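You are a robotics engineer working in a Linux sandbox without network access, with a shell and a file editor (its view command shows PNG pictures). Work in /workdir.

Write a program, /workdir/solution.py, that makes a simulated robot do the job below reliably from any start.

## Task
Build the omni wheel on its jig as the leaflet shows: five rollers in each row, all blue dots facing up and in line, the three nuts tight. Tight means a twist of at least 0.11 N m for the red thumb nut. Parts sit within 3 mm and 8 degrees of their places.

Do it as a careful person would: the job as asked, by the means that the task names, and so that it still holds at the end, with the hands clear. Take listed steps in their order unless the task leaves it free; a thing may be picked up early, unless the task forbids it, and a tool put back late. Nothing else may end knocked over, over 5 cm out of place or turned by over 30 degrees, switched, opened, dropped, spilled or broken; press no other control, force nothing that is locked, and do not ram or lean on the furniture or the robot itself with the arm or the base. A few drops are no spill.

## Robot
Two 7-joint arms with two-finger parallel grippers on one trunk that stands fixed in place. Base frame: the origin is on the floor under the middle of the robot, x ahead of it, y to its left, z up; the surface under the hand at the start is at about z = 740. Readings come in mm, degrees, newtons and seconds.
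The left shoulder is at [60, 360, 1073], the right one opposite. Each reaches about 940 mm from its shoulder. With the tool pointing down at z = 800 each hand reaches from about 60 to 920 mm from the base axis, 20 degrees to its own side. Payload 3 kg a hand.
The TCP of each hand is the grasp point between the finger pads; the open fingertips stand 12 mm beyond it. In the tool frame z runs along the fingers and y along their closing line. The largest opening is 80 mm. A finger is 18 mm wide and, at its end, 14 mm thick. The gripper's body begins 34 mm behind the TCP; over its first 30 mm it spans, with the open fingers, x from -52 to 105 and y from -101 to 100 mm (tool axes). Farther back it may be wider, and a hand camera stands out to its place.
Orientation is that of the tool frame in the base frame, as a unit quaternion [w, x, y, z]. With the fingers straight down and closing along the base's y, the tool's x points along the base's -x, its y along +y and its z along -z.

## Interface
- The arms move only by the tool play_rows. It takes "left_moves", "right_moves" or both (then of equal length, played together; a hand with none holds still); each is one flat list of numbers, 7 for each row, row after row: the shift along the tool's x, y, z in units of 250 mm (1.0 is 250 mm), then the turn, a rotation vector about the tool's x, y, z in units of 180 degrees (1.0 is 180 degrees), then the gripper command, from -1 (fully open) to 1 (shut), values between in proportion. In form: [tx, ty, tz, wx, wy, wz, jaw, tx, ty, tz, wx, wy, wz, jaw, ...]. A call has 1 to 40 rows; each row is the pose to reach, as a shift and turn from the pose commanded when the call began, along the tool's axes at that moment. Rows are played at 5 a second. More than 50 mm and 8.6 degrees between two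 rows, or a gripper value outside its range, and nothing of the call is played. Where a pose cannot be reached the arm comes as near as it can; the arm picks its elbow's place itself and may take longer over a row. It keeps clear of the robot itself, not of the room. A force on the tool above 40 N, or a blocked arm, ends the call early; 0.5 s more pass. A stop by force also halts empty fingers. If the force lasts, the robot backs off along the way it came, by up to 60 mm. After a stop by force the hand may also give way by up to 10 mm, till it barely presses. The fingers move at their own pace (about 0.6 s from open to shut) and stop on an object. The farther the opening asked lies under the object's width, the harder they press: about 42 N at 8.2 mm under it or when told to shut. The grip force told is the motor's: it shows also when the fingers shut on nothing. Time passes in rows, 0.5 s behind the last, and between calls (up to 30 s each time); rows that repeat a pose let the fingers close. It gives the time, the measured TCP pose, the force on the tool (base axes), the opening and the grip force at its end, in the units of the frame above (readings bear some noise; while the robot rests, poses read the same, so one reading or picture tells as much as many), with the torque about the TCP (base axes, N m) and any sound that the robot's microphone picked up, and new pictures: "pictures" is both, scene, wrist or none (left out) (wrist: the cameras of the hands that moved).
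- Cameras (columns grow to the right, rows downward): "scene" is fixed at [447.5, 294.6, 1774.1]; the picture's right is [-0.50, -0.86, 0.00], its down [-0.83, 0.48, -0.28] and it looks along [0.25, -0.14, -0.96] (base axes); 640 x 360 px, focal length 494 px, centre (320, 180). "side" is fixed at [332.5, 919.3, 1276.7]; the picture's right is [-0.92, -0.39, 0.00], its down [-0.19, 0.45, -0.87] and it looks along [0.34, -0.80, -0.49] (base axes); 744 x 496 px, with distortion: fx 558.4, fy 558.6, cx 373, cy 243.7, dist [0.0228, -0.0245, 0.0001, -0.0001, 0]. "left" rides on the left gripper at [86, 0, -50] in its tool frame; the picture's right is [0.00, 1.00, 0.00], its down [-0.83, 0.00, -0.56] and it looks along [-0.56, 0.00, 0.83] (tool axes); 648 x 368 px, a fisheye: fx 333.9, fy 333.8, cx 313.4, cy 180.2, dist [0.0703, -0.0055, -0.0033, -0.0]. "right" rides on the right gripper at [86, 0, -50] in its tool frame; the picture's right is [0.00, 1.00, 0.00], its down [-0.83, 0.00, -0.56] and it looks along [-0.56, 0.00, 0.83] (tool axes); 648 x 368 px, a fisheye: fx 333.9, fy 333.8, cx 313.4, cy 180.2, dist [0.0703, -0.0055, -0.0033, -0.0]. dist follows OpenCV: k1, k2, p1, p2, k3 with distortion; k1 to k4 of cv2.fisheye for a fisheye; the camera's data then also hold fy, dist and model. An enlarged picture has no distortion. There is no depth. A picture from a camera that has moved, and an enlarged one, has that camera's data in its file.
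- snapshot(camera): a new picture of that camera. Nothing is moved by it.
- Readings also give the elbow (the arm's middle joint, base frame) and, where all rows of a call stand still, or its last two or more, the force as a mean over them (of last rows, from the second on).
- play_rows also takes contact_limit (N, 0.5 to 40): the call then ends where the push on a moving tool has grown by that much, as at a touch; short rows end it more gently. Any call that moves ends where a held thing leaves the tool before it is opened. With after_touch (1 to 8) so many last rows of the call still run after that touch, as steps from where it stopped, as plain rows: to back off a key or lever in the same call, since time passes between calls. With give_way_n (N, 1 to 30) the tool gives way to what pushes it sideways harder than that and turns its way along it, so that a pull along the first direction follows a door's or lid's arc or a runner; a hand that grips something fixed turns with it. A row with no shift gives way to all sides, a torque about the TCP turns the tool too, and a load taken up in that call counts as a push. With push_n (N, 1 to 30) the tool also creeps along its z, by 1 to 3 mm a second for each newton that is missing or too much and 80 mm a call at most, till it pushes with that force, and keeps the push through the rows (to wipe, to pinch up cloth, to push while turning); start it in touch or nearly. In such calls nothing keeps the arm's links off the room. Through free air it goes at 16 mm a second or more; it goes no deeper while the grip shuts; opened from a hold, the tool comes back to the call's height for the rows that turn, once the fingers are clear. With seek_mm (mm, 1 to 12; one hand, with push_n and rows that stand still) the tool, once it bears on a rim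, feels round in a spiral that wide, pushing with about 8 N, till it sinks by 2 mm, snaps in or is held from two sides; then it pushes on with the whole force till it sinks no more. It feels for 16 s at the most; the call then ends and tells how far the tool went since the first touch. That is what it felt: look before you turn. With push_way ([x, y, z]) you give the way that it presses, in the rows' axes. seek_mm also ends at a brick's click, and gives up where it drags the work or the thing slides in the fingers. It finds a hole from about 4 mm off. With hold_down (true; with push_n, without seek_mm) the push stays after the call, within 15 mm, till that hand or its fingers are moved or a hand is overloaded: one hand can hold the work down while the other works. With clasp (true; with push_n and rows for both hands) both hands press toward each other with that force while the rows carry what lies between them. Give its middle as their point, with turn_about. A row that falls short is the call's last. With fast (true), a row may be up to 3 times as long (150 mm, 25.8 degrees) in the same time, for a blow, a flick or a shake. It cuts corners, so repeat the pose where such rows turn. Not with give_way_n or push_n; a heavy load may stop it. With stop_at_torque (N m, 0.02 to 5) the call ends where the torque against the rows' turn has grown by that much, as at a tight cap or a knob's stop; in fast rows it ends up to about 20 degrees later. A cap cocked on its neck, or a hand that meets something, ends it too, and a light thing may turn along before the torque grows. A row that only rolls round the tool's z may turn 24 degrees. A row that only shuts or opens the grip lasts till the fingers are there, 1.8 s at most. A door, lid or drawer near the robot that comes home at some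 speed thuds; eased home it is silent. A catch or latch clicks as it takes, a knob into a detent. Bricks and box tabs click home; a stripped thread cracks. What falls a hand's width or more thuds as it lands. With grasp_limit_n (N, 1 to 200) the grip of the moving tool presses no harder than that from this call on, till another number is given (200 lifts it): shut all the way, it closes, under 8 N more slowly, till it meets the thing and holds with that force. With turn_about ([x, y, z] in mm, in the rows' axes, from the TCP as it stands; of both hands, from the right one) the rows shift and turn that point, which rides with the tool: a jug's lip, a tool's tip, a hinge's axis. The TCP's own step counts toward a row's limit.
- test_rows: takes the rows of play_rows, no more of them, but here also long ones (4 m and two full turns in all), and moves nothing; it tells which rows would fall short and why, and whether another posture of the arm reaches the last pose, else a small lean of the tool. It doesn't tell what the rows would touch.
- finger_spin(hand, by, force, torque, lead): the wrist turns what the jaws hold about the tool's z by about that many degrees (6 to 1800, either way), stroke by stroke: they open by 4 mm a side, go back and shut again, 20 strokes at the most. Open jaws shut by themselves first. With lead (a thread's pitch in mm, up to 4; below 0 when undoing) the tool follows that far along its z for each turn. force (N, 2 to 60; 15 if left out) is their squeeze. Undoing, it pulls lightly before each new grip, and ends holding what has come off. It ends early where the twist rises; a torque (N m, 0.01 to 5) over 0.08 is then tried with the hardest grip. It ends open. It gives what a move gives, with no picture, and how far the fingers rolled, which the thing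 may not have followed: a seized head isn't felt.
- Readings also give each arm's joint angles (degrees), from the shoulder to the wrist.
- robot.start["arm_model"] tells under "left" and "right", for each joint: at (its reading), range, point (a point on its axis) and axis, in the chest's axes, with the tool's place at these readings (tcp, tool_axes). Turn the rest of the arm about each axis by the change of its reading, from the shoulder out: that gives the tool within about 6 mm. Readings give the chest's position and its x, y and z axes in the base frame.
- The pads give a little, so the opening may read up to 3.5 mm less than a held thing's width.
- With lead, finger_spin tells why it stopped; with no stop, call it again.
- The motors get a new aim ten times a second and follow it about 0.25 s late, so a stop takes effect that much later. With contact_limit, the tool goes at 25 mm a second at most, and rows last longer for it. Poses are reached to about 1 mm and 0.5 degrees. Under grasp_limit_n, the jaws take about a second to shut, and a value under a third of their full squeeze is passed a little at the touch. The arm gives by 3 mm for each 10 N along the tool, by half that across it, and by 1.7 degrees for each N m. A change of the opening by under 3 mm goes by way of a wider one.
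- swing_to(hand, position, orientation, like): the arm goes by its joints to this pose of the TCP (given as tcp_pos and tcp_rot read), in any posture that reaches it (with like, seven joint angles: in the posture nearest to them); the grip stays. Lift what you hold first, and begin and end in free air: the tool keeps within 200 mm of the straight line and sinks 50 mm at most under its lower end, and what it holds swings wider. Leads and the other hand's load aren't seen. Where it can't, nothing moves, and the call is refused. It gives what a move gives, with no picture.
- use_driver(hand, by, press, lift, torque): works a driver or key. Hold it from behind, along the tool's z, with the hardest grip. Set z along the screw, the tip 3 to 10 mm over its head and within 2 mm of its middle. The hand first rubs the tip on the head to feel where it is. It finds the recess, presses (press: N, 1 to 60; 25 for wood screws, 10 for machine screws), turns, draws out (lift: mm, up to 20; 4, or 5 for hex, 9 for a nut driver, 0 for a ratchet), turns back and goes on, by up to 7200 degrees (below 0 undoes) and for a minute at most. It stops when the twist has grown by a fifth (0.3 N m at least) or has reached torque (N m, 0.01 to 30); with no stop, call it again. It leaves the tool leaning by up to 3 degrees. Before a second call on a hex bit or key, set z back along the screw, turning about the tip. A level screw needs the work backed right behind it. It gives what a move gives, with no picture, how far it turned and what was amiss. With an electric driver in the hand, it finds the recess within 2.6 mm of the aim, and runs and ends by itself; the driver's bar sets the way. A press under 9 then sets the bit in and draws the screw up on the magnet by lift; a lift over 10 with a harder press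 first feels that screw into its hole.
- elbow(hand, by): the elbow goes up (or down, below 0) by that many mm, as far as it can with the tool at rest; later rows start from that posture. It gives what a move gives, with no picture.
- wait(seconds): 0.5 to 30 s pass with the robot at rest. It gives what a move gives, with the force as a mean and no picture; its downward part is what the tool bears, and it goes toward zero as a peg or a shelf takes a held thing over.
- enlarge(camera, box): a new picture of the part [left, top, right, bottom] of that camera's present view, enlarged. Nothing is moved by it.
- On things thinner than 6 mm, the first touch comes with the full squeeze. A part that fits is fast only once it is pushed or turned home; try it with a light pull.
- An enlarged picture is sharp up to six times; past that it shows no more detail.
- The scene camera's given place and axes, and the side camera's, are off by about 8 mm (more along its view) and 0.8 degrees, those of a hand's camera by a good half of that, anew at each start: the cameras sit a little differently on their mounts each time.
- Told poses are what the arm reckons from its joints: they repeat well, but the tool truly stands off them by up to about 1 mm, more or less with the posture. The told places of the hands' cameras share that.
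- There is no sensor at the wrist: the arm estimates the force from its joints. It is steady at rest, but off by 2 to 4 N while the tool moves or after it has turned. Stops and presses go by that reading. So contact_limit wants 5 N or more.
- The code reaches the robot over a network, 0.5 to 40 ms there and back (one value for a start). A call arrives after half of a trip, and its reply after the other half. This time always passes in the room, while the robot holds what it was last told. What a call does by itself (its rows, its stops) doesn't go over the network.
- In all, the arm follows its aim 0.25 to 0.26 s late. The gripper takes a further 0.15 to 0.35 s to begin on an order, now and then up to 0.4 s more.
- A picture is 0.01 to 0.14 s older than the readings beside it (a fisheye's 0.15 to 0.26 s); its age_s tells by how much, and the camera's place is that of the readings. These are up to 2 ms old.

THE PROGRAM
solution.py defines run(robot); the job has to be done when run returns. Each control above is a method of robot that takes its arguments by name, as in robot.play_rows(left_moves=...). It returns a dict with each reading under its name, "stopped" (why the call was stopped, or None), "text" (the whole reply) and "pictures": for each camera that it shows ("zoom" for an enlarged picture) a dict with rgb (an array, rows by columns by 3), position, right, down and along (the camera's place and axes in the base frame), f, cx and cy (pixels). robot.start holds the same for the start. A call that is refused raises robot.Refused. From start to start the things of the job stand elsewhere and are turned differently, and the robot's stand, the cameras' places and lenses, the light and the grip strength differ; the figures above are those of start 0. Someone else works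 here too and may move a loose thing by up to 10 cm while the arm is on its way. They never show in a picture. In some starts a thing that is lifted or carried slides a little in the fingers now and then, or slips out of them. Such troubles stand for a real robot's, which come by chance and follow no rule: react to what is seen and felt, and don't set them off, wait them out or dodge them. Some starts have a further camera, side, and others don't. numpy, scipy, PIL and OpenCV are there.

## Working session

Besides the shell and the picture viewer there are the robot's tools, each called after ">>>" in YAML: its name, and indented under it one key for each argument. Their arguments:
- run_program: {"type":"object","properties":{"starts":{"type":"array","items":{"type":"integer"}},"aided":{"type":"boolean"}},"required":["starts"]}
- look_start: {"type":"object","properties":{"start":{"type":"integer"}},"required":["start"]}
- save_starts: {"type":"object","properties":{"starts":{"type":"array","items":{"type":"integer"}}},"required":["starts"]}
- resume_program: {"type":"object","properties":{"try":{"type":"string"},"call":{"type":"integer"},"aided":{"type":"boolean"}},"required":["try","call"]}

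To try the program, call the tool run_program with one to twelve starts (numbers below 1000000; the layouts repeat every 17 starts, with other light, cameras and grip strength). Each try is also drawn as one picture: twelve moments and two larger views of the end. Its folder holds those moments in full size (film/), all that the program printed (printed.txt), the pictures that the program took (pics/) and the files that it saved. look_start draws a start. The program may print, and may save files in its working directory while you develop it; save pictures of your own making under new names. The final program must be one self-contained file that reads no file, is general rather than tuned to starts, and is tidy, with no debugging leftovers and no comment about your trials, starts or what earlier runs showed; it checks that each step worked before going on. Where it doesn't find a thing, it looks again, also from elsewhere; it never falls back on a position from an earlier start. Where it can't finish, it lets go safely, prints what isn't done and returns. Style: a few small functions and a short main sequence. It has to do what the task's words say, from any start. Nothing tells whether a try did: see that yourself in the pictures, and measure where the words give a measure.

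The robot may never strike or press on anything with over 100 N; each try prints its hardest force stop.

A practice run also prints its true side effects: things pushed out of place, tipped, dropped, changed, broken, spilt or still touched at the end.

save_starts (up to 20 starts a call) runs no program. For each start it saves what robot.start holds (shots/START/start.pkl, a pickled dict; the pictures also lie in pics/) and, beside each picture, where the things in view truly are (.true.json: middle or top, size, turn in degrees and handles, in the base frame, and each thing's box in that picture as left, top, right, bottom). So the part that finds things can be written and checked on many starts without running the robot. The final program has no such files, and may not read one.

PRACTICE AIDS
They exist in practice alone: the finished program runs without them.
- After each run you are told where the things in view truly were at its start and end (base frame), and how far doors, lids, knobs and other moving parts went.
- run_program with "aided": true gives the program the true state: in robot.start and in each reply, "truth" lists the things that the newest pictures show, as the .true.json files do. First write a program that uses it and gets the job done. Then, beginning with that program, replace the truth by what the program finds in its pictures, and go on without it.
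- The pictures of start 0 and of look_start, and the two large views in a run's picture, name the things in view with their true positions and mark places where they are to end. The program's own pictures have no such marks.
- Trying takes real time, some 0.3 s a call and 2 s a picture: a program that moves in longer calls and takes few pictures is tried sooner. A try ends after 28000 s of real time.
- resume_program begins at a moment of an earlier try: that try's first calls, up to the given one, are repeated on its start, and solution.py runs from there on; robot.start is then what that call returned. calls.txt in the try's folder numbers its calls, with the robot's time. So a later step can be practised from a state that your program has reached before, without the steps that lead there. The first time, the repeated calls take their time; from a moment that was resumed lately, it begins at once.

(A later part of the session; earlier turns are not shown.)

View /tmp/m1.png

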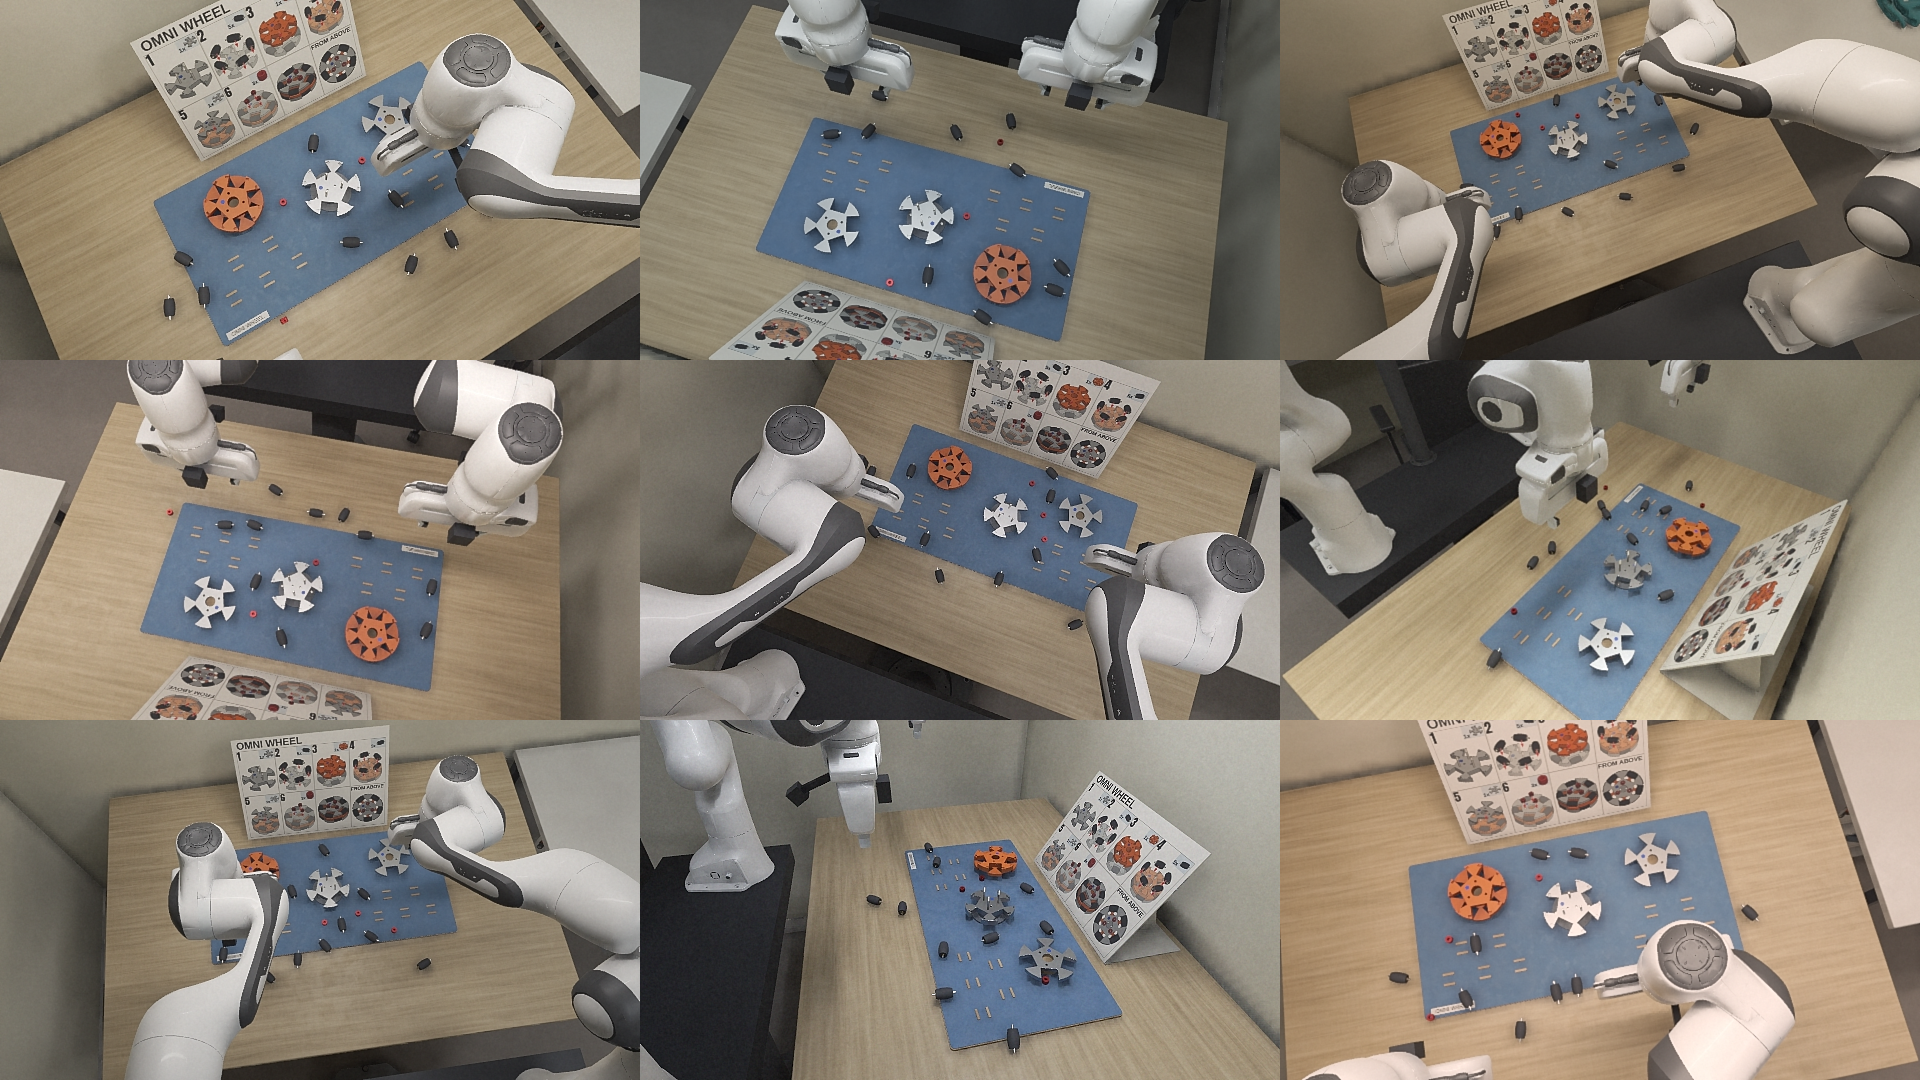

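View /tmp/m2.png

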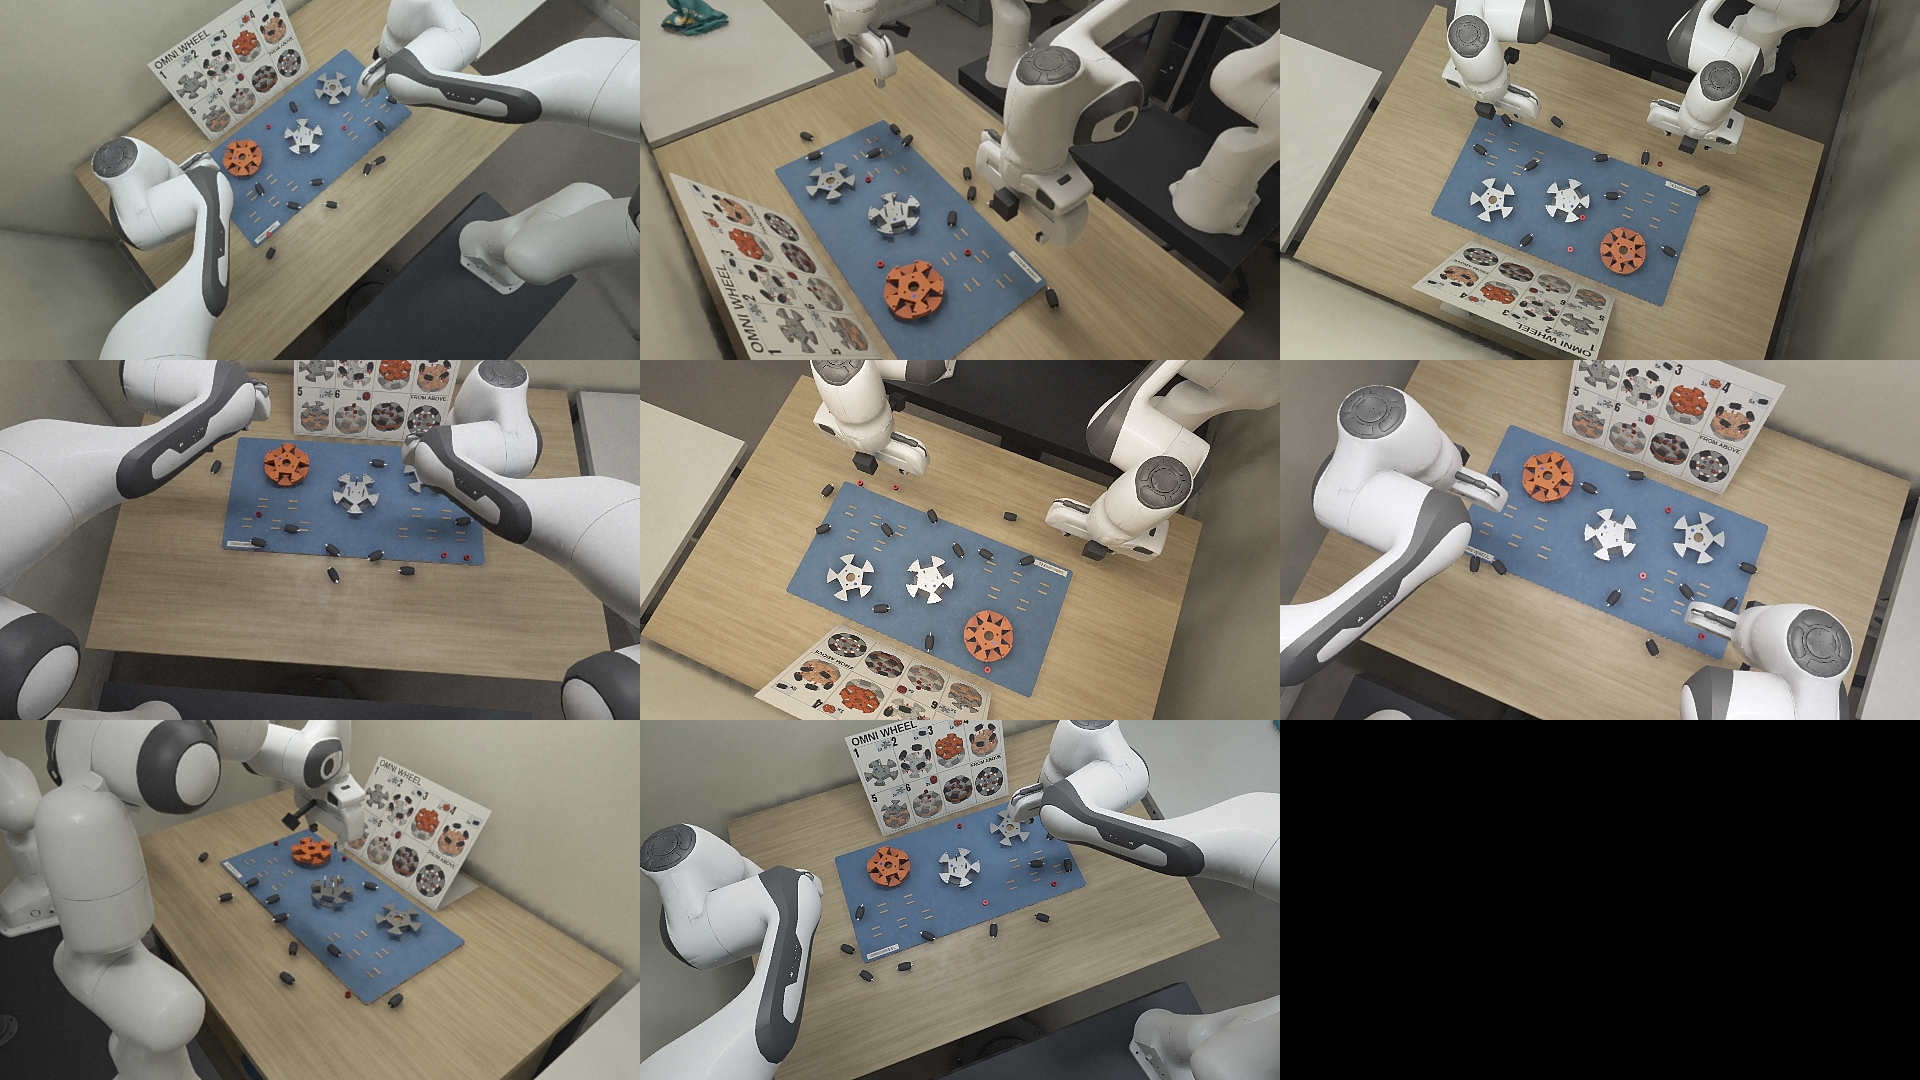

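```bash
mkdir -p /workdir/dev; cd /workdir; cat > dev/lib0.py <<'E'
import numpy as np, cv2, pickle, os, time
from scipy.spatial.transform import Rotation as Rot

def quat2R(q): return Rot.from_quat([q[1],q[2],q[3],q[0]]).as_matrix()
def R2quat(R):
    q=Rot.from_matrix(R).as_quat(); return [float(q[3]),float(q[0]),float(q[1]),float(q[2])]
DOWN=np.diag([-1.,1,-1])
def Rz(a): return Rot.from_euler('z',a,degrees=True).as_matrix()
def Ry(a): return Rot.from_euler('y',a,degrees=True).as_matrix()
def Rx(a): return Rot.from_euler('x',a,degrees=True).as_matrix()
def down(yaw=0,pitch=0): return Rz(yaw)@DOWN@Ry(pitch)
def jaw(w): return float(np.clip(1-w/40.,-1,1))
class Arm:
    def __init__(s,robot,name,width=80):
        s.r=robot; s.n=name; s.last=robot.start; s.sync(); s.w=width
    def sync(s):
        s.p=np.array(s.last[s.n+'_tcp_pos'],float); s.R=quat2R(s.last[s.n+'_tcp_rot'])
    @property
    def pos(s): return np.array(s.last[s.n+'_tcp_pos'],float)
    @property
    def rot(s): return quat2R(s.last[s.n+'_tcp_rot'])
    @property
    def force(s): return np.array(s.last[s.n+'_force'],float)
    @property
    def width(s): return s.last[s.n+'_gripper_width']
    def rows(s,poses):
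        out=[]
        for p,R,w in poses:
            out+=list(s.R.T@(p-s.p)/250)+list(Rot.from_matrix(s.R.T@R).as_rotvec()/np.pi)+[jaw(w)]
        return [float(x) for x in out]
    def play(s,poses,**k):
        s.last=s.r.play_rows(**{s.n+'_moves':s.rows(poses)},**k)
        s.p,s.R,s.w=poses[-1]
        if s.last['stopped']:
            print('STOPPED',s.last['stopped']); s.sync()
        return s.last
    def go(s,p=None,R=None,w=None,step=40,astep=8,hold=0,**k):
        p=s.p if p is None else np.array(p,float); R=s.R if R is None else R; w=s.w if w is None else w
        rv=Rot.from_matrix(s.R.T@R).as_rotvec()
        n=max(1,int(np.ceil(max(np.linalg.norm(p-s.p)/step,np.degrees(np.linalg.norm(rv))/astep))))
        P=[(s.p+(p-s.p)*i/n,s.R@Rot.from_rotvec(rv*i/n).as_matrix(),w) for i in range(1,n+1)]
        P+=[P[-1]]*hold
        while P:
            kk=dict(k)
            if len(P)>40: kk.pop('pictures',None)
            r=s.play(P[:40],**kk); P=P[40:]
            if r['stopped']: break
        return r
    def show(s,tag=''):
        e=Rot.from_matrix(s.rot@s.R.T).as_rotvec(degrees=True)
        print(tag,s.n,'t',s.last['t'],'cmd',s.p.round(1),'err',(s.pos-s.p).round(2),e.round(2),'F',s.force,'T',s.last[s.n+'_torque'],'w',s.width,s.last[s.n+'_gripper_force'],'J',s.last[s.n+'_joint angles'])
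def save(name,pic,extra=None):
    cv2.imwrite(name+'.png',pic['rgb'][:,:,::-1])
    d=dict(pic); d['extra']=extra
    pickle.dump(d,open(name+'.pkl','wb'))
CAM=np.array([86.,0,-50]); ALONG=np.array([-0.5636,0,0.826])
def view(arm,target,dist,yaw=0,pitch=34.3):
    R=down(yaw,pitch)
    p=np.array(target)-R@(CAM+ALONG*dist)
    return arm.go(p,R,hold=1)
E
cat > dev/e1.py <<'E'
def run(robot):
    print(os.getcwd())
    R=Arm(robot,'right'); L=Arm(robot,'left')
    r=robot.enlarge(camera='scene',box=[120,0,380,170]); print(r['text']); print(r.keys()); print({k:v for k,v in r['pictures']['zoom'].items() if k!='rgb'},r['pictures']['zoom']['rgb'].shape)
    save('leaf',r['pictures']['zoom'])
    view(R,[900,130,840],300,0,-15); R.show()
    r=robot.snapshot(camera='right'); save('leaf_full',r['pictures']['right']); print(r['text'])
    r=robot.enlarge(camera='right',box=[120,30,510,330]); save('leaf2',r['pictures']['zoom']); print({k:v for k,v in r['pictures']['zoom'].items() if k!='rgb'},r['pictures']['zoom']['rgb'].shape)
    for nm,t in (('hub',[674,130,780]),('side',[748,-60,770])):
        for i,(yaw,pitch) in enumerate(((0,34.3),(0,0),(60,-10))):
            view(R,t,230,yaw,pitch); R.show()
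            r=robot.enlarge(camera='right',box=[213,80,413,280]); save(f'{nm}{i}',r['pictures']['zoom'],R.last['text'])
    view(R,[591,21,759],180,0,20); R.show()
    r=robot.enlarge(camera='right',box=[253,120,373,240]); save('roller',r['pictures']['zoom'])
    view(R,[700,38,753],180,0,0); R.show()
    r=robot.enlarge(camera='right',box=[283,150,343,210]); save('nut',r['pictures']['zoom'])
    R.go([500,-250,1000],down())
    for i,(yaw,pitch) in enumerate(((0,34.3),(0,0),(-60,-10))):
        view(L,[747,320,780],230,yaw,pitch); L.show()
        r=robot.enlarge(camera='left',box=[213,80,413,280]); save(f'mid{i}',r['pictures']['zoom'])
    view(L,[493,344,747],180,0,10); L.show()
    r=robot.enlarge(camera='left',box=[283,150,343,210]); save('nut2',r['pictures']['zoom']); print({k:v for k,v in r['pictures']['zoom'].items() if k!='rgb'},r['pictures']['zoom']['rgb'].shape)
    r=robot.snapshot(camera='left'); save('nut2_full',r['pictures']['left'])
    print(L.last['text'])
E
cat dev/lib0.py dev/e1.py > solution.py
```

```text
(no output)
```

>>> run_program:
  starts: [0]

```text
start 0: the program ran to its end; ended at 33 s after 30 calls; force stops 0; side effects: none; picture: runs/002_start0/film.png
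truly, at the start (base frame, mm): orange middle plate middle [747.0, 320.0, 774.0], turned -90.0 degrees; silver side plate middle [748.0, -60.0, 767.0], turned -90.0 degrees; black roller middle [462.0, -35.0, 751.0], turned 173.0 degrees; black roller middle [699.0, 462.0, 759.0], turned 32.0 degrees; black roller middle [628.0, 529.0, 751.0], turned -22.0 degrees; black roller middle [559.0, 150.0, 759.0], turned -120.0 degrees; black roller middle [613.0, 458.0, 759.0], turned -23.0 degrees; black roller middle [471.0, -138.0, 751.0], turned -138.0 degrees; black roller middle [460.0, 66.0, 751.0], turned 129.0 degrees; black roller middle [633.0, -172.0, 759.0], turned -156.0 degrees; black roller middle [785.0, 110.0, 759.0], turned 143.0 degrees; black roller middle [591.0, 21.0, 759.0], turned 6.0 degrees; red thumb nut middle [493.0, 344.0, 747.0], turned -92.0 degrees; red thumb nut middle [700.0, 38.0, 753.0], turned 10.0 degrees; red thumb nut middle [703.0, 230.0, 753.0], turned 94.0 degrees; silver wheel hub middle [674.0, 130.0, 791.0], turned -90.0 degrees
truly, at the end (base frame, mm): orange middle plate middle [747.0, 320.0, 774.0], turned -90.0 degrees; silver side plate middle [748.0, -60.0, 767.0], turned -90.0 degrees; black roller middle [462.0, -35.0, 751.0], turned 173.0 degrees; black roller middle [699.0, 462.0, 759.0], turned 32.0 degrees; black roller middle [628.0, 529.0, 751.0], turned -22.0 degrees; black roller middle [559.0, 150.0, 759.0], turned -120.0 degrees; black roller middle [613.0, 458.0, 759.0], turned -23.0 degrees; black roller middle [471.0, -138.0, 751.0], turned -138.0 degrees; black roller middle [460.0, 66.0, 751.0], turned 129.0 degrees; black roller middle [633.0, -172.0, 759.0], turned -156.0 degrees; black roller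 middle [785.0, 110.0, 759.0], turned 143.0 degrees; black roller middle [591.0, 21.0, 759.0], turned 6.0 degrees; red thumb nut middle [493.0, 344.0, 747.0], turned -92.0 degrees; red thumb nut middle [700.0, 38.0, 753.0], turned 10.0 degrees; red thumb nut middle [703.0, 230.0, 753.0], turned 94.0 degrees; silver wheel hub middle [674.0, 130.0, 791.0], turned -90.0 degrees
.7, 23.0]
 right t 11.6 cmd [704.4 -60.  910. ] err [ 40.13 -17.6   82.02] [  0.12 -46.67  -0.24] F [-2.6 -1.8  2.8] T [0.07, -0.09, 0.06] w 79.9 0.1 J [51.9, 31.6, -35.5, 107.8, -38.5, 3.3, 65.5]
 right t 14.0 cmd [ 714.4 -118.3  900.3] err [ 44.34 -18.34  92.62] [-1.000e-02 -4.685e+01  1.000e-01] F [ 1.8 -5.3  2.6] T [-0.09, 0.11, 0.3] w 79.9 0.0 J [50.0, 38.2, -48.3, 104.2, -66.5, -19.8, 33.4]
 right t 16.5 cmd [610.2  21.  857. ] err [108.67 -18.4   29.59] [ -0.   -46.82   0.  ] F [-1.8 -1.1  1.5] T [0.03, -0.14, -0.04] w 79.9 0.2 J [32.3, 40.0, -3.7, 95.2, -27.4, 23.7, 53.2]
 right t 17.9 cmd [684.6  38.  851.7] err [ 89.35 -17.9   85.82] [ -0.24 -46.92  -0.12] F [-2.5 -3.4  2.3] T [0.11, -0.08, 0.13] w 79.9 0.1 J [46.4, 45.6, -24.2, 87.7, -41.3, 12.2, 73.0]
 left t 25.8 cmd [789.8 320.  920.2] err [-44.34  13.1   18.88] [-0.22 -4.28  0.07] F [ 1.8  0.5 -0.3] T [-0.17, 0.07, -0.18] w 79.9 0.1 J [0.6, 65.6, 3.9, 31.6, -2.0, 112.8, 2.8]
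 left t 27.8 cmd [703.4 320.  920. ] err [-44.17  12.4   13.12] [-0.11 -4.47  0.  ] F [-0.4  1.1  0.4] T [-0.26, -0.07, -0.17] w 79.9 0.0 J [-1.8, 16.8, 4.5, 119.3, -2.2, 39.5, 4.1]
 left t 30.2 cmd [713.4 378.3 910.3] err [-43.26  13.14  13.42] [ 0.03 -4.22  0.02] F [ 3.8 -0.3  0. ] T [0.45, 0.39, -0.28] w 79.9 0.1 J [-20.8, 19.0, 16.9, 120.2, 7.4, 33.5, -71.4]
 left t 32.6 cmd [494.9 344.  846.9] err [-38.22  13.    -2.16] [ 0.01 -4.04  0.11] F [1.1 0.9 0.7] T [-0.11, 0.11, -0.13] w 79.9 0.0 J [-7.3, 4.3, 7.4, 152.9, -1.1, 28.7, 1.2]
{'position': array([378. , 357.2, 903.9]), 'right': array([-1.9e-03,  1.0e+00,  1.0e-04]), 'down': array([0.8804, 0.0017, 0.4743]), 'along': array([ 0.4743,  0.001 , -0.8804]), 'f': 2417.3, 'cx': 327.1, 'cy': 324.9, 'age_s': 0.191} (648, 648, 3)
t: 32.6
left_tcp_pos: [456.7, 357.0, 844.7]
left_tcp_rot: [-0.052, -0.001, 0.999, 0.0]
left_force: [1.1, 0.9, 0.7]
left_torque: [-0.11, 0.11, -0.13]
left_gripper_width: 79.9
left_gripper_force: 0.0
left_joint angles: [-7.3, 4.3, 7.4, 152.9, -1.1, 28.7, 1.2]
left_elbow: [166.2, 362.9, 1382.1]
right_tcp_pos: [539.4, -268.0, 904.2]
right_tcp_rot: [0.398, 0.001, 0.917, -0.002]
right_force: [-1.8, -2.3, 3.0]
right_torque: [0.13, 0.13, 0.09]
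right_gripper_width: 79.9
right_gripper_force: 0.0
right_joint angles: [108.2, 59.5, -78.4, 146.8, 137.1, 28.3, -76.5]
right_elbow: [49.0, -68.0, 1218.9]
left joints allow a turn about the tool's z of: [210.0, -120.0]
chest position: [0.0, -0.2, 1072.9]
chest axes: [[1.0, 0.0, 0.0], [0.0, 1.0, 0.0], [0.0, 0.0, 1.0]]
```

```bash
cd /workdir/runs/002_start0; ls . pics film; cat printed.txt | head -120; cat calls.txt | cut -c1-300
```

```text
.:
calls.txt
film
film.png
hub0.pkl
hub0.png
hub1.pkl
hub1.png
hub2.pkl
hub2.png
leaf.pkl
leaf.png
leaf2.pkl
leaf2.png
leaf_full.pkl
leaf_full.png
mid0.pkl
mid0.png
mid1.pkl
mid1.png
mid2.pkl
mid2.png
nut.pkl
nut.png
nut2.pkl
nut2.png
nut2_full.pkl
nut2_full.png
pics
printed.txt
roller.pkl
roller.png
side0.pkl
side0.png
side1.pkl
side1.png
side2.pkl
side2.png
solution.py

film:
00_0s.png
01_0s.png
02_7s.png
03_7s.png
04_14s.png
05_14s.png
06_23s.png
07_23s.png
08_28s.png
09_28s.png
10_33s.png
11_33s.png

pics:
000_left.json
000_left.png
000_right.json
000_right.png
000_scene.json
000_scene.png
000_side.json
000_side.png
001_zoom.json
001_zoom.png
003_right.json
003_right.png
004_zoom.json
004_zoom.png
006_zoom.json
006_zoom.png
008_zoom.json
008_zoom.png
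011_zoom.json
011_zoom.png
013_zoom.json
013_zoom.png
015_zoom.json
015_zoom.png
018_zoom.json
018_zoom.png
020_zoom.json
020_zoom.png
022_zoom.json
022_zoom.png
026_zoom.json
026_zoom.png
029_zoom.json
029_zoom.png
031_zoom.json
031_zoom.png
033_zoom.json
033_zoom.png
034_left.json
034_left.png
/workdir/runs/002_start0
2.12 times; it has an f, cx and cy of its own
dict_keys(['stopped', 'text', '2.12 times; it has an f, cx and cy of its own', 'pictures'])
{'position': array([ 447.5,  294.6, 1774.1]), 'right': array([-0.5031, -0.8642,  0.    ]), 'down': array([-0.8285,  0.4823, -0.2845]), 'along': array([ 0.2458, -0.1431, -0.9587]), 'f': 1047.3, 'cx': 468.2, 'cy': 381.2, 'age_s': 0.048} (360, 640, 3)
 right t 2.0 cmd [ 768.6  130.  1009.6] err [-22.16 -17.8   -0.86] [ 0.03  2.03 -0.23] F [-0.9 -0.6  1.6] T [0.13, -0.08, -0.09] w 79.9 0.1 J [36.0, 64.3, 0.9, 29.1, -8.8, 76.2, 37.8]
taken
{'position': array([ 651.5,  113.5, 1037.7]), 'right': array([ 3.2e-03,  1.0e+00, -6.0e-04]), 'down': array([ 0.6782, -0.0017,  0.735 ]), 'along': array([ 0.735 , -0.0028, -0.6782]), 'f': 472.9, 'cx': 320.5, 'cy': 324.2, 'age_s': 0.214} (648, 648, 3)
 right t 2.8 cmd [716.8 130.  920.2] err [ 29.06 -18.    88.18] [  0.16 -46.93  -0.29] F [-0.9 -0.7  1.7] T [0.13, -0.04, -0.13] w 79.9 0.1 J [35.8, 64.1, 1.2, 29.6, -8.5, 76.1, 37.7]
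 right t 4.8 cmd [630.4 130.  920. ] err [ 56.73 -18.4   24.52] [ -0.   -47.03  -0.12] F [-1.2 -3.3  3.9] T [0.25, 0.27, 0.16] w 79.9 0.1 J [65.2, 43.9, -33.5, 93.0, -36.5, 16.7, 79.3]
 right t 7.1 cmd [640.4  71.7 910.3] err [ 59.94 -18.24  34.82] [ -0.08 -46.71   0.05] F [ 0.5 -3.7  2.9] T [-0.09, 0.08, 0.23] w 79.9 0.0 J [63.2, 43.2, -41.8, 97.8, -66.6, -3.0, 46.3]
 right t 9.9 cmd [790.8 -60.  910.2] err [ 12.66 -17.8  144.78] [-3.000e-02 -4.682e+01 -1.100e-01] F [-1.5 -2.1  0.8] T [0.17, -0.12, -0.05] w 79.9 0.1 J [23.0, 42.6, -2.0, 61.1, -3.6, 64.7, 23.0]
 right t 11.6 cmd [704.4 -60.  910. ] err [ 40.13 -17.6   82.02] [  0.12 -46.67  -0.24] F [-2.6 -1.8  2.8] T [0.07, -0.09, 0.06] w 79.9 0.1 J [51.9, 31.6, -35.5, 107.8, -38.5, 3.3, 65.5]
 right t 14.0 cmd [ 714.4 -118.3  900.3] err [ 44.34 -18.34  92.62] [-1.000e-02 -4.685e+01  1.000e-01] F [ 1.8 -5.3  2.6] T [-0.09, 0.11, 0.3] w 79.9 0.0 J [50.0, 38.2, -48.3, 104.2, -66.5, -19.8, 33.4]
 right t 16.5 cmd [610.2  21.  857. ] err [108.67 -18.4   29.59] [ -0.   -46.82   0.  ] F [-1.8 -1.1  1.5] T [0.03, -0.14, -0.04] w 79.9 0.2 J [32.3, 40.0, -3.7, 95.2, -27.4, 23.7, 53.2]
 right t 17.9 cmd [684.6  38.  851.7] err [ 89.35 -17.9   85.82] [ -0.24 -46.92  -0.12] F [-2.5 -3.4  2.3] T [0.11, -0.08, 0.13] w 79.9 0.1 J [46.4, 45.6, -24.2, 87.7, -41.3, 12.2, 73.0]
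 left t 25.8 cmd [789.8 320.  920.2] err [-44.34  13.1   18.88] [-0.22 -4.28  0.07] F [ 1.8  0.5 -0.3] T [-0.17, 0.07, -0.18] w 79.9 0.1 J [0.6, 65.6, 3.9, 31.6, -2.0, 112.8, 2.8]
 left t 27.8 cmd [703.4 320.  920. ] err [-44.17  12.4   13.12] [-0.11 -4.47  0.  ] F [-0.4  1.1  0.4] T [-0.26, -0.07, -0.17] w 79.9 0.0 J [-1.8, 16.8, 4.5, 119.3, -2.2, 39.5, 4.1]
 left t 30.2 cmd [713.4 378.3 910.3] err [-43.26  13.14  13.42] [ 0.03 -4.22  0.02] F [ 3.8 -0.3  0. ] T [0.45, 0.39, -0.28] w 79.9 0.1 J [-20.8, 19.0, 16.9, 120.2, 7.4, 33.5, -71.4]
 left t 32.6 cmd [494.9 344.  846.9] err [-38.22  13.    -2.16] [ 0.01 -4.04  0.11] F [1.1 0.9 0.7] T [-0.11, 0.11, -0.13] w 79.9 0.0 J [-7.3, 4.3, 7.4, 152.9, -1.1, 28.7, 1.2]
{'position': array([378. , 357.2, 903.9]), 'right': array([-1.9e-03,  1.0e+00,  1.0e-04]), 'down': array([0.8804, 0.0017, 0.4743]), 'along': array([ 0.4743,  0.001 , -0.8804]), 'f': 2417.3, 'cx': 327.1, 'cy': 324.9, 'age_s': 0.191} (648, 648, 3)
t: 32.6
left_tcp_pos: [456.7, 357.0, 844.7]
left_tcp_rot: [-0.052, -0.001, 0.999, 0.0]
left_force: [1.1, 0.9, 0.7]
left_torque: [-0.11, 0.11, -0.13]
left_gripper_width: 79.9
left_gripper_force: 0.0
left_joint angles: [-7.3, 4.3, 7.4, 152.9, -1.1, 28.7, 1.2]
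left_elbow: [166.2, 362.9, 1382.1]
right_tcp_pos: [539.4, -268.0, 904.2]
right_tcp_rot: [0.398, 0.001, 0.917, -0.002]
right_force: [-1.8, -2.3, 3.0]
right_torque: [0.13, 0.13, 0.09]
right_gripper_width: 79.9
right_gripper_force: 0.0
right_joint angles: [108.2, 59.5, -78.4, 146.8, 137.1, 28.3, -76.5]
right_elbow: [49.0, -68.0, 1218.9]
left joints allow a turn about the tool's z of: [210.0, -120.0]
chest position: [0.0, -0.2, 1072.9]
chest axes: [[1.0, 0.0, 0.0], [0.0, 1.0, 0.0], [0.0, 0.0, 1.0]]
1 0.1 s enlarge
2 2.0 s play_rows
3 2.0 s snapshot
4 2.0 s enlarge
5 2.8 s play_rows
6 2.8 s enlarge
7 4.8 s play_rows
8 4.8 s enlarge
9 7.1 s play_rows
10 7.2 s enlarge
11 9.9 s play_rows
12 9.9 s enlarge
13 11.6 s play_rows
14 11.7 s enlarge
15 14.0 s play_rows
16 14.0 s enlarge
17 16.5 s play_rows
18 16.6 s enlarge
19 17.9 s play_rows
20 17.9 s enlarge
21 22.6 s play_rows
22 25.8 s play_rows
23 25.8 s enlarge
24 27.8 s play_rows
25 27.8 s enlarge
26 30.2 s play_rows
27 30.2 s enlarge
28 32.6 s play_rows
29 32.6 s enlarge
30 32.7 s snapshot
```

View /workdir/runs/002_start0/film.png

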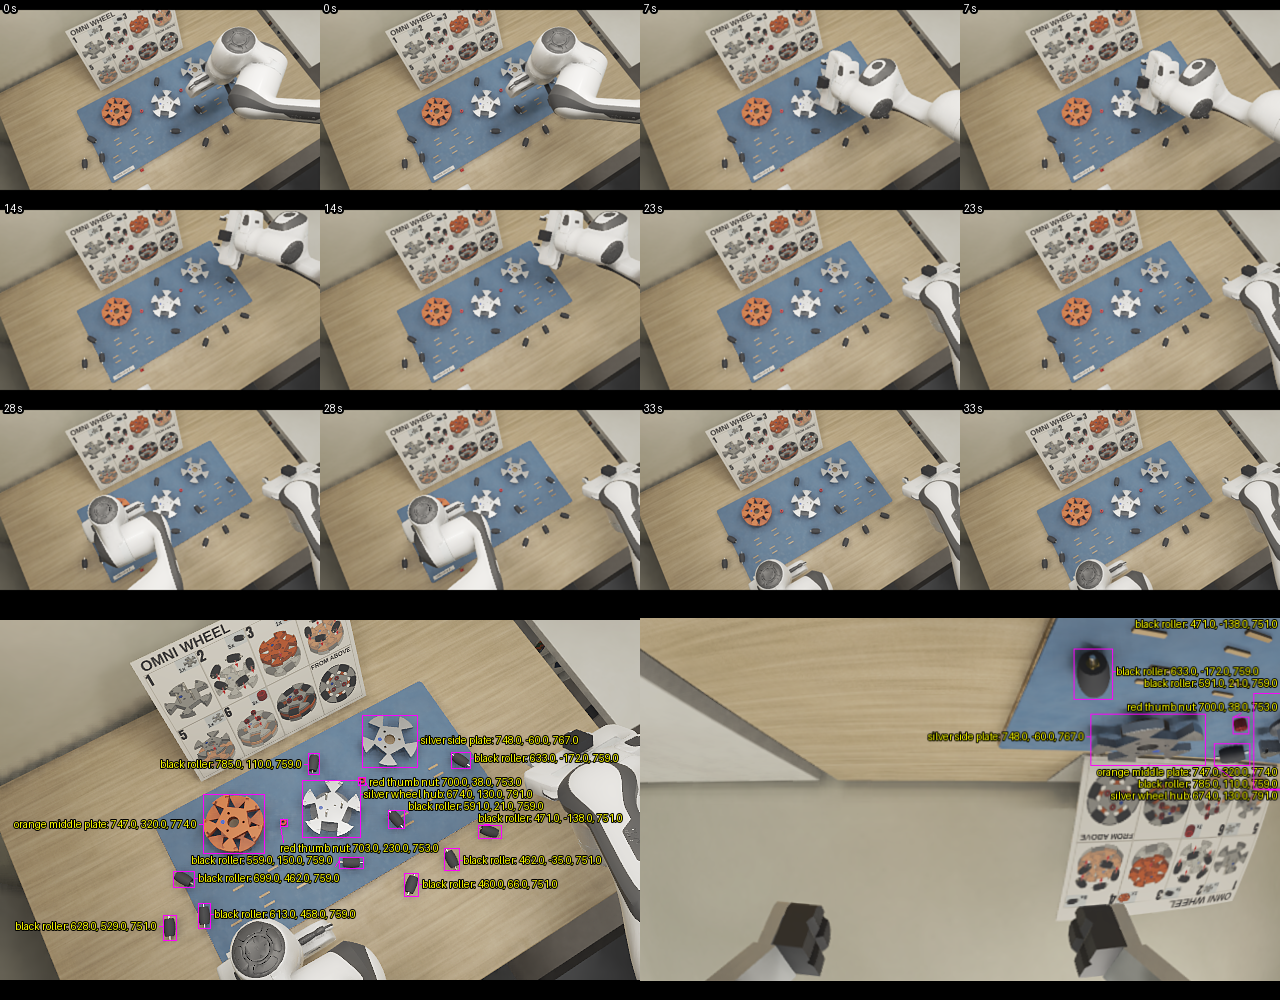

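```bash
cd /workdir/runs/002_start0; python3 -c "
from PIL import Image
Image.open('leaf2.png').rotate(180).resize((1296,1296),Image.LANCZOS).save('/tmp/l2.png')
Image.open('leaf.png').resize((1280,720),Image.LANCZOS).save('/tmp/l1.png')
"
```

```text
(no output)
```

View /tmp/l2.png

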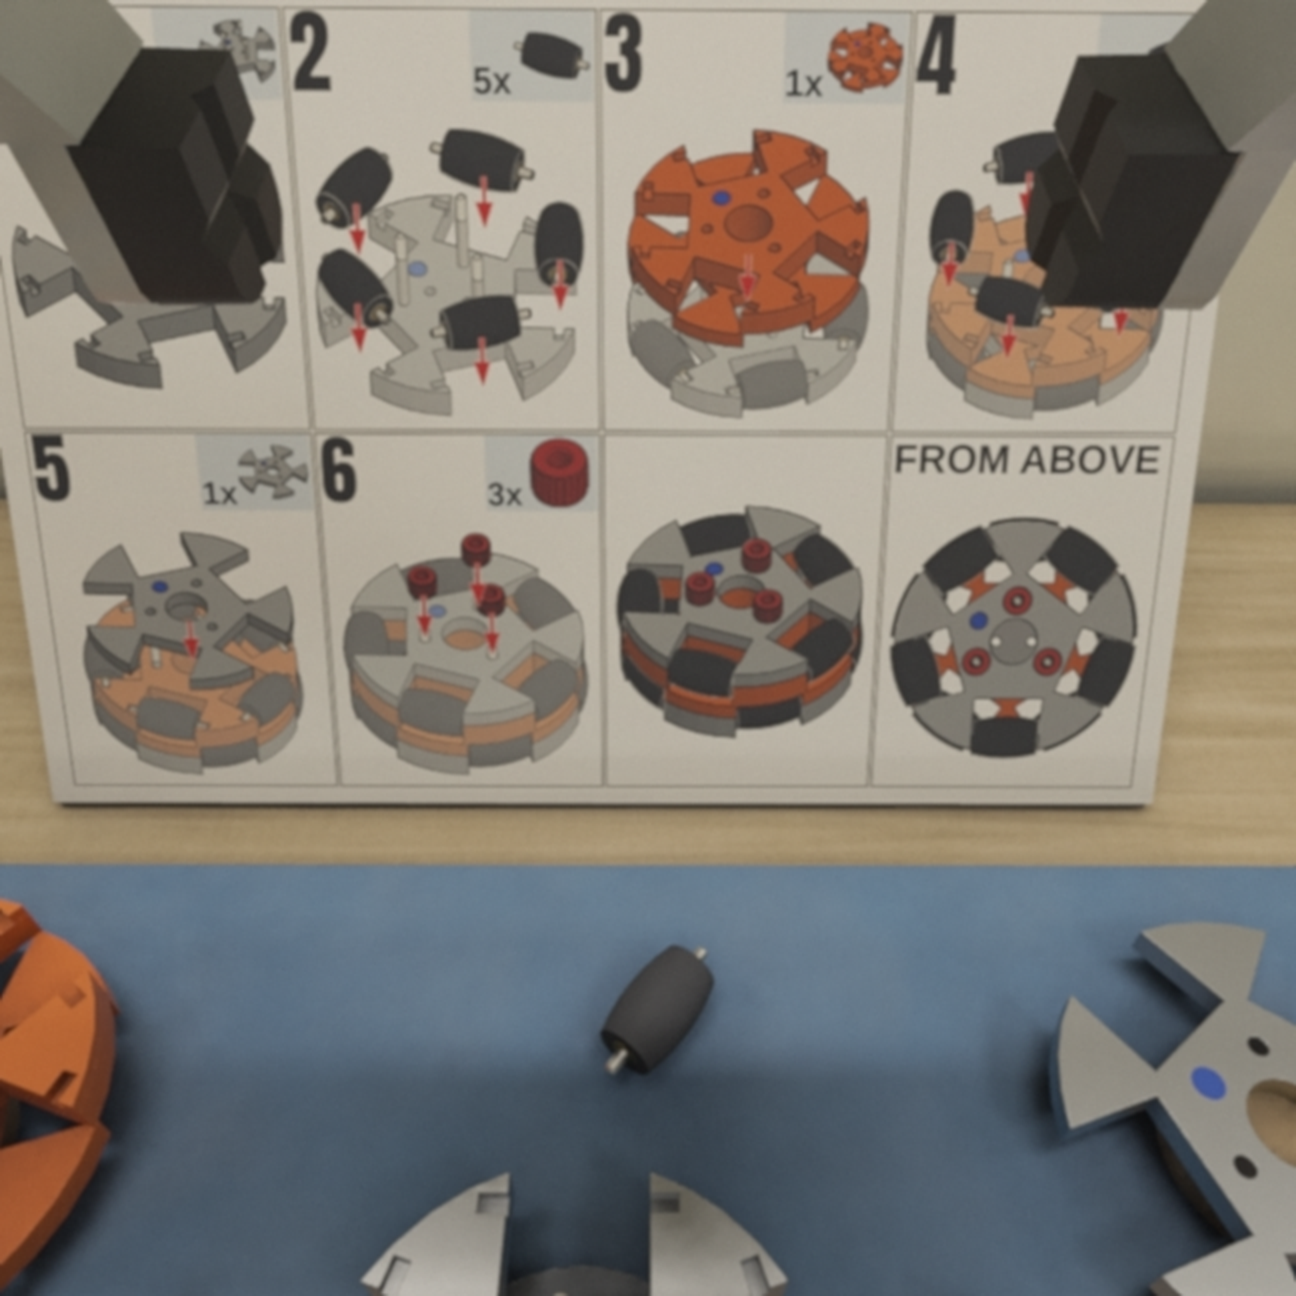

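View /workdir/runs/002_start0/mid0.png

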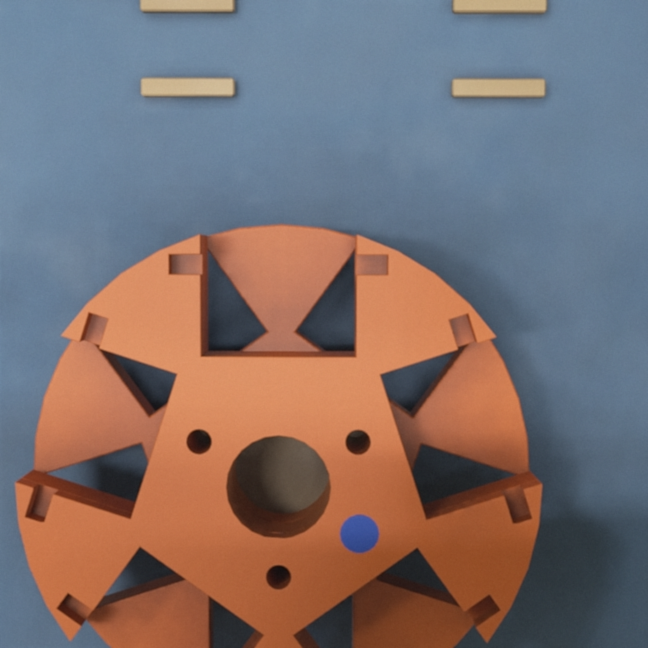

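```bash
cd /workdir; python3 - <<'E'
s=open('dev/lib0.py').read()
s=s.replace("""            print('STOPPED',s.last['stopped']); s.sync()
""","""            print('STOPPED',s.last['stopped']); s.sync()
        elif np.linalg.norm(s.pos-s.p)>3 and np.linalg.norm(s.force)<8:
            print('SHORT',s.pos-s.p,extra(s.last)); s.sync()
""")
s+='''
def extra(r):
    return [l for l in r['text'].split('\\n') if not l.startswith(('left_','right_','chest','t:'))]
def zoom(robot,cam,box,name=None,ex=None):
    r=robot.enlarge(camera=cam,box=[int(round(b)) for b in box]); p=r['pictures']['zoom']
    if name: save(name,p,ex)
    return p
def fishproj(arm,P):
    R=arm.rot; c=arm.pos+R@CAM
    d=R.T@(np.array(P)-c)
    x=d[1]; y=d@np.array([-0.826,0,-0.5636]); z=d@ALONG
    th=np.arctan2(np.hypot(x,y),z); td=th*(1+0.0703*th**2-0.0055*th**4-0.0033*th**6)
    return np.array([313.4,180.2])+333.9*td*np.array([x,y])/max(np.hypot(x,y),1e-9)
def zoomat(arm,P,half,name=None):
    u,v=fishproj(arm,P)
    return zoom(arm.r,arm.n,[u-half,v-half,u+half,v+half],name,dict(pos=arm.pos,rot=arm.rot,w=arm.width))
'''
open('dev/lib0.py','w').write(s)
E
cat > dev/e2.py <<'E'
def run(robot):
    R=Arm(robot,'right'); L=Arm(robot,'left')
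    R.go([450,-330,1000],down())
    for i,(yaw,pitch) in enumerate(((0,34.3),(0,0),(-60,-10),(40,-10),(-20,-30))):
        view(L,[674,130,785],230,yaw,pitch); L.show()
        zoomat(L,[674,130,785],105,f'hub{i}')
    for i,(yaw,pitch) in enumerate(((0,25),(0,0),(-60,-10),(40,-10),(0,-30))):
        view(L,[747,320,780],230,yaw,pitch); L.show()
        zoomat(L,[747,320,780],105,f'mid{i}')
    view(L,[613,458,759],180,0,34.3); L.show()
    zoomat(L,[613,458,759],54,'roller')
    view(L,[703,230,753],180,0,0); L.show()
    zoomat(L,[703,230,753],30,'nut')
    view(L,[493,344,747],180,0,10); L.show()
    zoomat(L,[493,344,747],30,'nut2')
    L.go([450,330,1000],down())
    for i,(yaw,pitch) in enumerate(((0,15),(0,0),(60,-10),(-40,-10),(0,-30))):
        view(R,[748,-60,770],230,yaw,pitch); R.show()
        zoomat(R,[748,-60,770],105,f'side{i}')
    R.go([500,-60,950],down(),w=40,hold=4); R.show()
    r=robot.snapshot(camera='right'); save('own40',r['pictures']['right'])
    zoom(robot,'right',[200,200,430,368],'own40z',dict(pos=R.pos,rot=R.rot,w=R.width))
    for i,yaw in enumerate((0,90)):
        R.go([500,-60,950],down(yaw),hold=1); R.show()
        view(L,[500,-60,965],300,-90,-55.7); L.show()
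        zoomat(L,[500,-60,965],54,f'finger{i}')
        zoomat(L,[500,-60,965],175,f'hand{i}')
    R.go([500,-60,950],down(90),w=0,hold=5); R.show()
    zoomat(L,[500,-60,965],54,f'finger2')
    zoom(robot,'right',[250,250,376,368],'own0z',dict(pos=R.pos,rot=R.rot,w=R.width))
    r=robot.test_rows(right_moves=R.rows([(np.array([828,-2,760.]),down(0),0)])); print(r)
    r=robot.test_rows(right_moves=R.rows([(np.array([700,-2,760.]),down(0),0)])); print(r)
    r=robot.test_rows(right_moves=R.rows([(np.array([700,-2,760.]),down(170),0),(np.array([700,-2,760.]),down(260),0)])); print(r)
E
cat dev/lib0.py dev/e2.py > solution.py
```

```text
(no output)
```

>>> run_program:
  starts: [0]
  aided: true

```text
start 0: the program ran to its end; ended at 62 s after 55 calls; force stops 0; side effects: none; picture: runs/003_start0/film.png
truly, at the start (base frame, mm): orange middle plate middle [747.0, 320.0, 774.0], turned -90.0 degrees; silver side plate middle [748.0, -60.0, 767.0], turned -90.0 degrees; black roller middle [462.0, -35.0, 751.0], turned 173.0 degrees; black roller middle [699.0, 462.0, 759.0], turned 32.0 degrees; black roller middle [628.0, 529.0, 751.0], turned -22.0 degrees; black roller middle [559.0, 150.0, 759.0], turned -120.0 degrees; black roller middle [613.0, 458.0, 759.0], turned -23.0 degrees; black roller middle [471.0, -138.0, 751.0], turned -138.0 degrees; black roller middle [460.0, 66.0, 751.0], turned 129.0 degrees; black roller middle [633.0, -172.0, 759.0], turned -156.0 degrees; black roller middle [785.0, 110.0, 759.0], turned 143.0 degrees; black roller middle [591.0, 21.0, 759.0], turned 6.0 degrees; red thumb nut middle [493.0, 344.0, 747.0], turned -92.0 degrees; red thumb nut middle [700.0, 38.0, 753.0], turned 10.0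 degrees; red thumb nut middle [703.0, 230.0, 753.0], turned 94.0 degrees; silver wheel hub middle [674.0, 130.0, 791.0], turned -90.0 degrees
truly, at the end (base frame, mm): orange middle plate middle [747.0, 320.0, 774.0], turned -90.0 degrees; silver side plate middle [748.0, -60.0, 767.0], turned -90.0 degrees; black roller middle [462.0, -35.0, 751.0], turned 173.0 degrees; black roller middle [699.0, 462.0, 759.0], turned 32.0 degrees; black roller middle [628.0, 529.0, 751.0], turned -22.0 degrees; black roller middle [559.0, 150.0, 759.0], turned -120.0 degrees; black roller middle [613.0, 458.0, 759.0], turned -23.0 degrees; black roller middle [471.0, -138.0, 751.0], turned -138.0 degrees; black roller middle [460.0, 66.0, 751.0], turned 129.0 degrees; black roller middle [633.0, -172.0, 759.0], turned -156.0 degrees; black roller middle [785.0, 110.0, 759.0], turned 143.0 degrees; black roller middle [591.0, 21.0, 759.0], turned 6.0 degrees; red thumb nut middle [493.0, 344.0, 747.0], turned -92.0 degrees; red thumb nut middle [700.0, 38.0, 753.0], turned 10.0 degrees; red thumb nut middle [703.0, 230.0, 753.0], turned 94.0 degrees; silver wheel hub middle [674.0, 130.0, 791.0], turned -90.0 degrees
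: [121.0, 118.0, 54.0], 'yaw': -90.0, 'tilt': 0, 'foot_top_z': [764.0, 818.0]}], 'pictures': {}}
{'stopped': None, 'text': 'every row is in reach', 'every row is in reach': '', 'truth': [{'name': 'orange middle plate', 'centre': [747.0, 320.0, 774.0], 'size': [121.0, 121.0, 24.0], 'yaw': -90.0, 'tilt': 0, 'foot_top_z': [762.0, 785.0]}, {'name': 'silver side plate', 'centre': [748.0, -60.0, 767.0], 'size': [121.0, 118.0, 9.0], 'yaw': -90.0, 'tilt': 0, 'foot_top_z': [762.0, 771.0]}, {'name': 'black roller', 'centre': [462.0, -35.0, 751.0], 'size': [48.0, 22.0, 22.0], 'yaw': 173.0, 'tilt': 0, 'foot_top_z': [740.0, 762.0]}, {'name': 'black roller', 'centre': [699.0, 462.0, 759.0], 'size': [48.0, 22.0, 22.0], 'yaw': 32.0, 'tilt': 0, 'foot_top_z': [748.0, 770.0]}, {'name': 'black roller', 'centre': [628.0, 529.0, 751.0], 'size': [48.0, 22.0, 22.0], 'yaw': -22.0, 'tilt': 0, 'foot_top_z': [740.0, 762.0]}, {'name': 'black roller', 'centre': [559.0, 150.0, 759.0], 'size': [48.0, 22.0, 22.0], 'yaw': -120.0, 'tilt': 0, 'foot_top_z': [748.0, 770.0]}, {'name': 'black roller', 'centre': [613.0, 458.0, 759.0], 'size': [48.0, 22.0, 22.0], 'yaw': -23.0, 'tilt': 0, 'foot_top_z': [748.0, 770.0]}, {'name': 'black roller', 'centre': [471.0, -138.0, 751.0], 'size': [48.0, 22.0, 22.0], 'yaw': -138.0, 'tilt': 135, 'foot_top_z': [735.0, 767.0]}, {'name': 'black roller', 'centre': [460.0, 66.0, 751.0], 'size': [48.0, 22.0, 22.0], 'yaw': 129.0, 'tilt': 0, 'foot_top_z': [740.0, 762.0]}, {'name': 'black roller', 'centre': [633.0, -172.0, 759.0], 'size': [48.0, 22.0, 22.0], 'yaw': -156.0, 'tilt': 0, 'foot_top_z': [748.0, 770.0]}, {'name': 'black roller', 'centre': [785.0, 110.0, 759.0], 'size': [48.0, 22.0, 22.0], 'yaw': 143.0, 'tilt': 0, 'foot_top_z': [748.0, 770.0]}, {'name': 'black roller', 'centre':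 [591.0, 21.0, 759.0], 'size': [48.0, 22.0, 22.0], 'yaw': 6.0, 'tilt': 0, 'foot_top_z': [748.0, 770.0]}, {'name': 'red thumb nut', 'centre': [493.0, 344.0, 747.0], 'size': [14.0, 14.0, 11.0], 'yaw': -92.0, 'tilt': 90, 'foot_top_z': [737.0, 756.0]}, {'name': 'red thumb nut', 'centre': [700.0, 38.0, 753.0], 'size': [14.0, 14.0, 11.0], 'yaw': 10.0, 'tilt': 0, 'foot_top_z': [748.0, 759.0]}, {'name': 'red thumb nut', 'centre': [703.0, 230.0, 753.0], 'size': [14.0, 14.0, 11.0], 'yaw': 94.0, 'tilt': 0, 'foot_top_z': [748.0, 759.0]}, {'name': 'silver wheel hub', 'centre': [674.0, 130.0, 791.0], 'size': [121.0, 118.0, 54.0], 'yaw': -90.0, 'tilt': 0, 'foot_top_z': [764.0, 818.0]}], 'pictures': {}}
```

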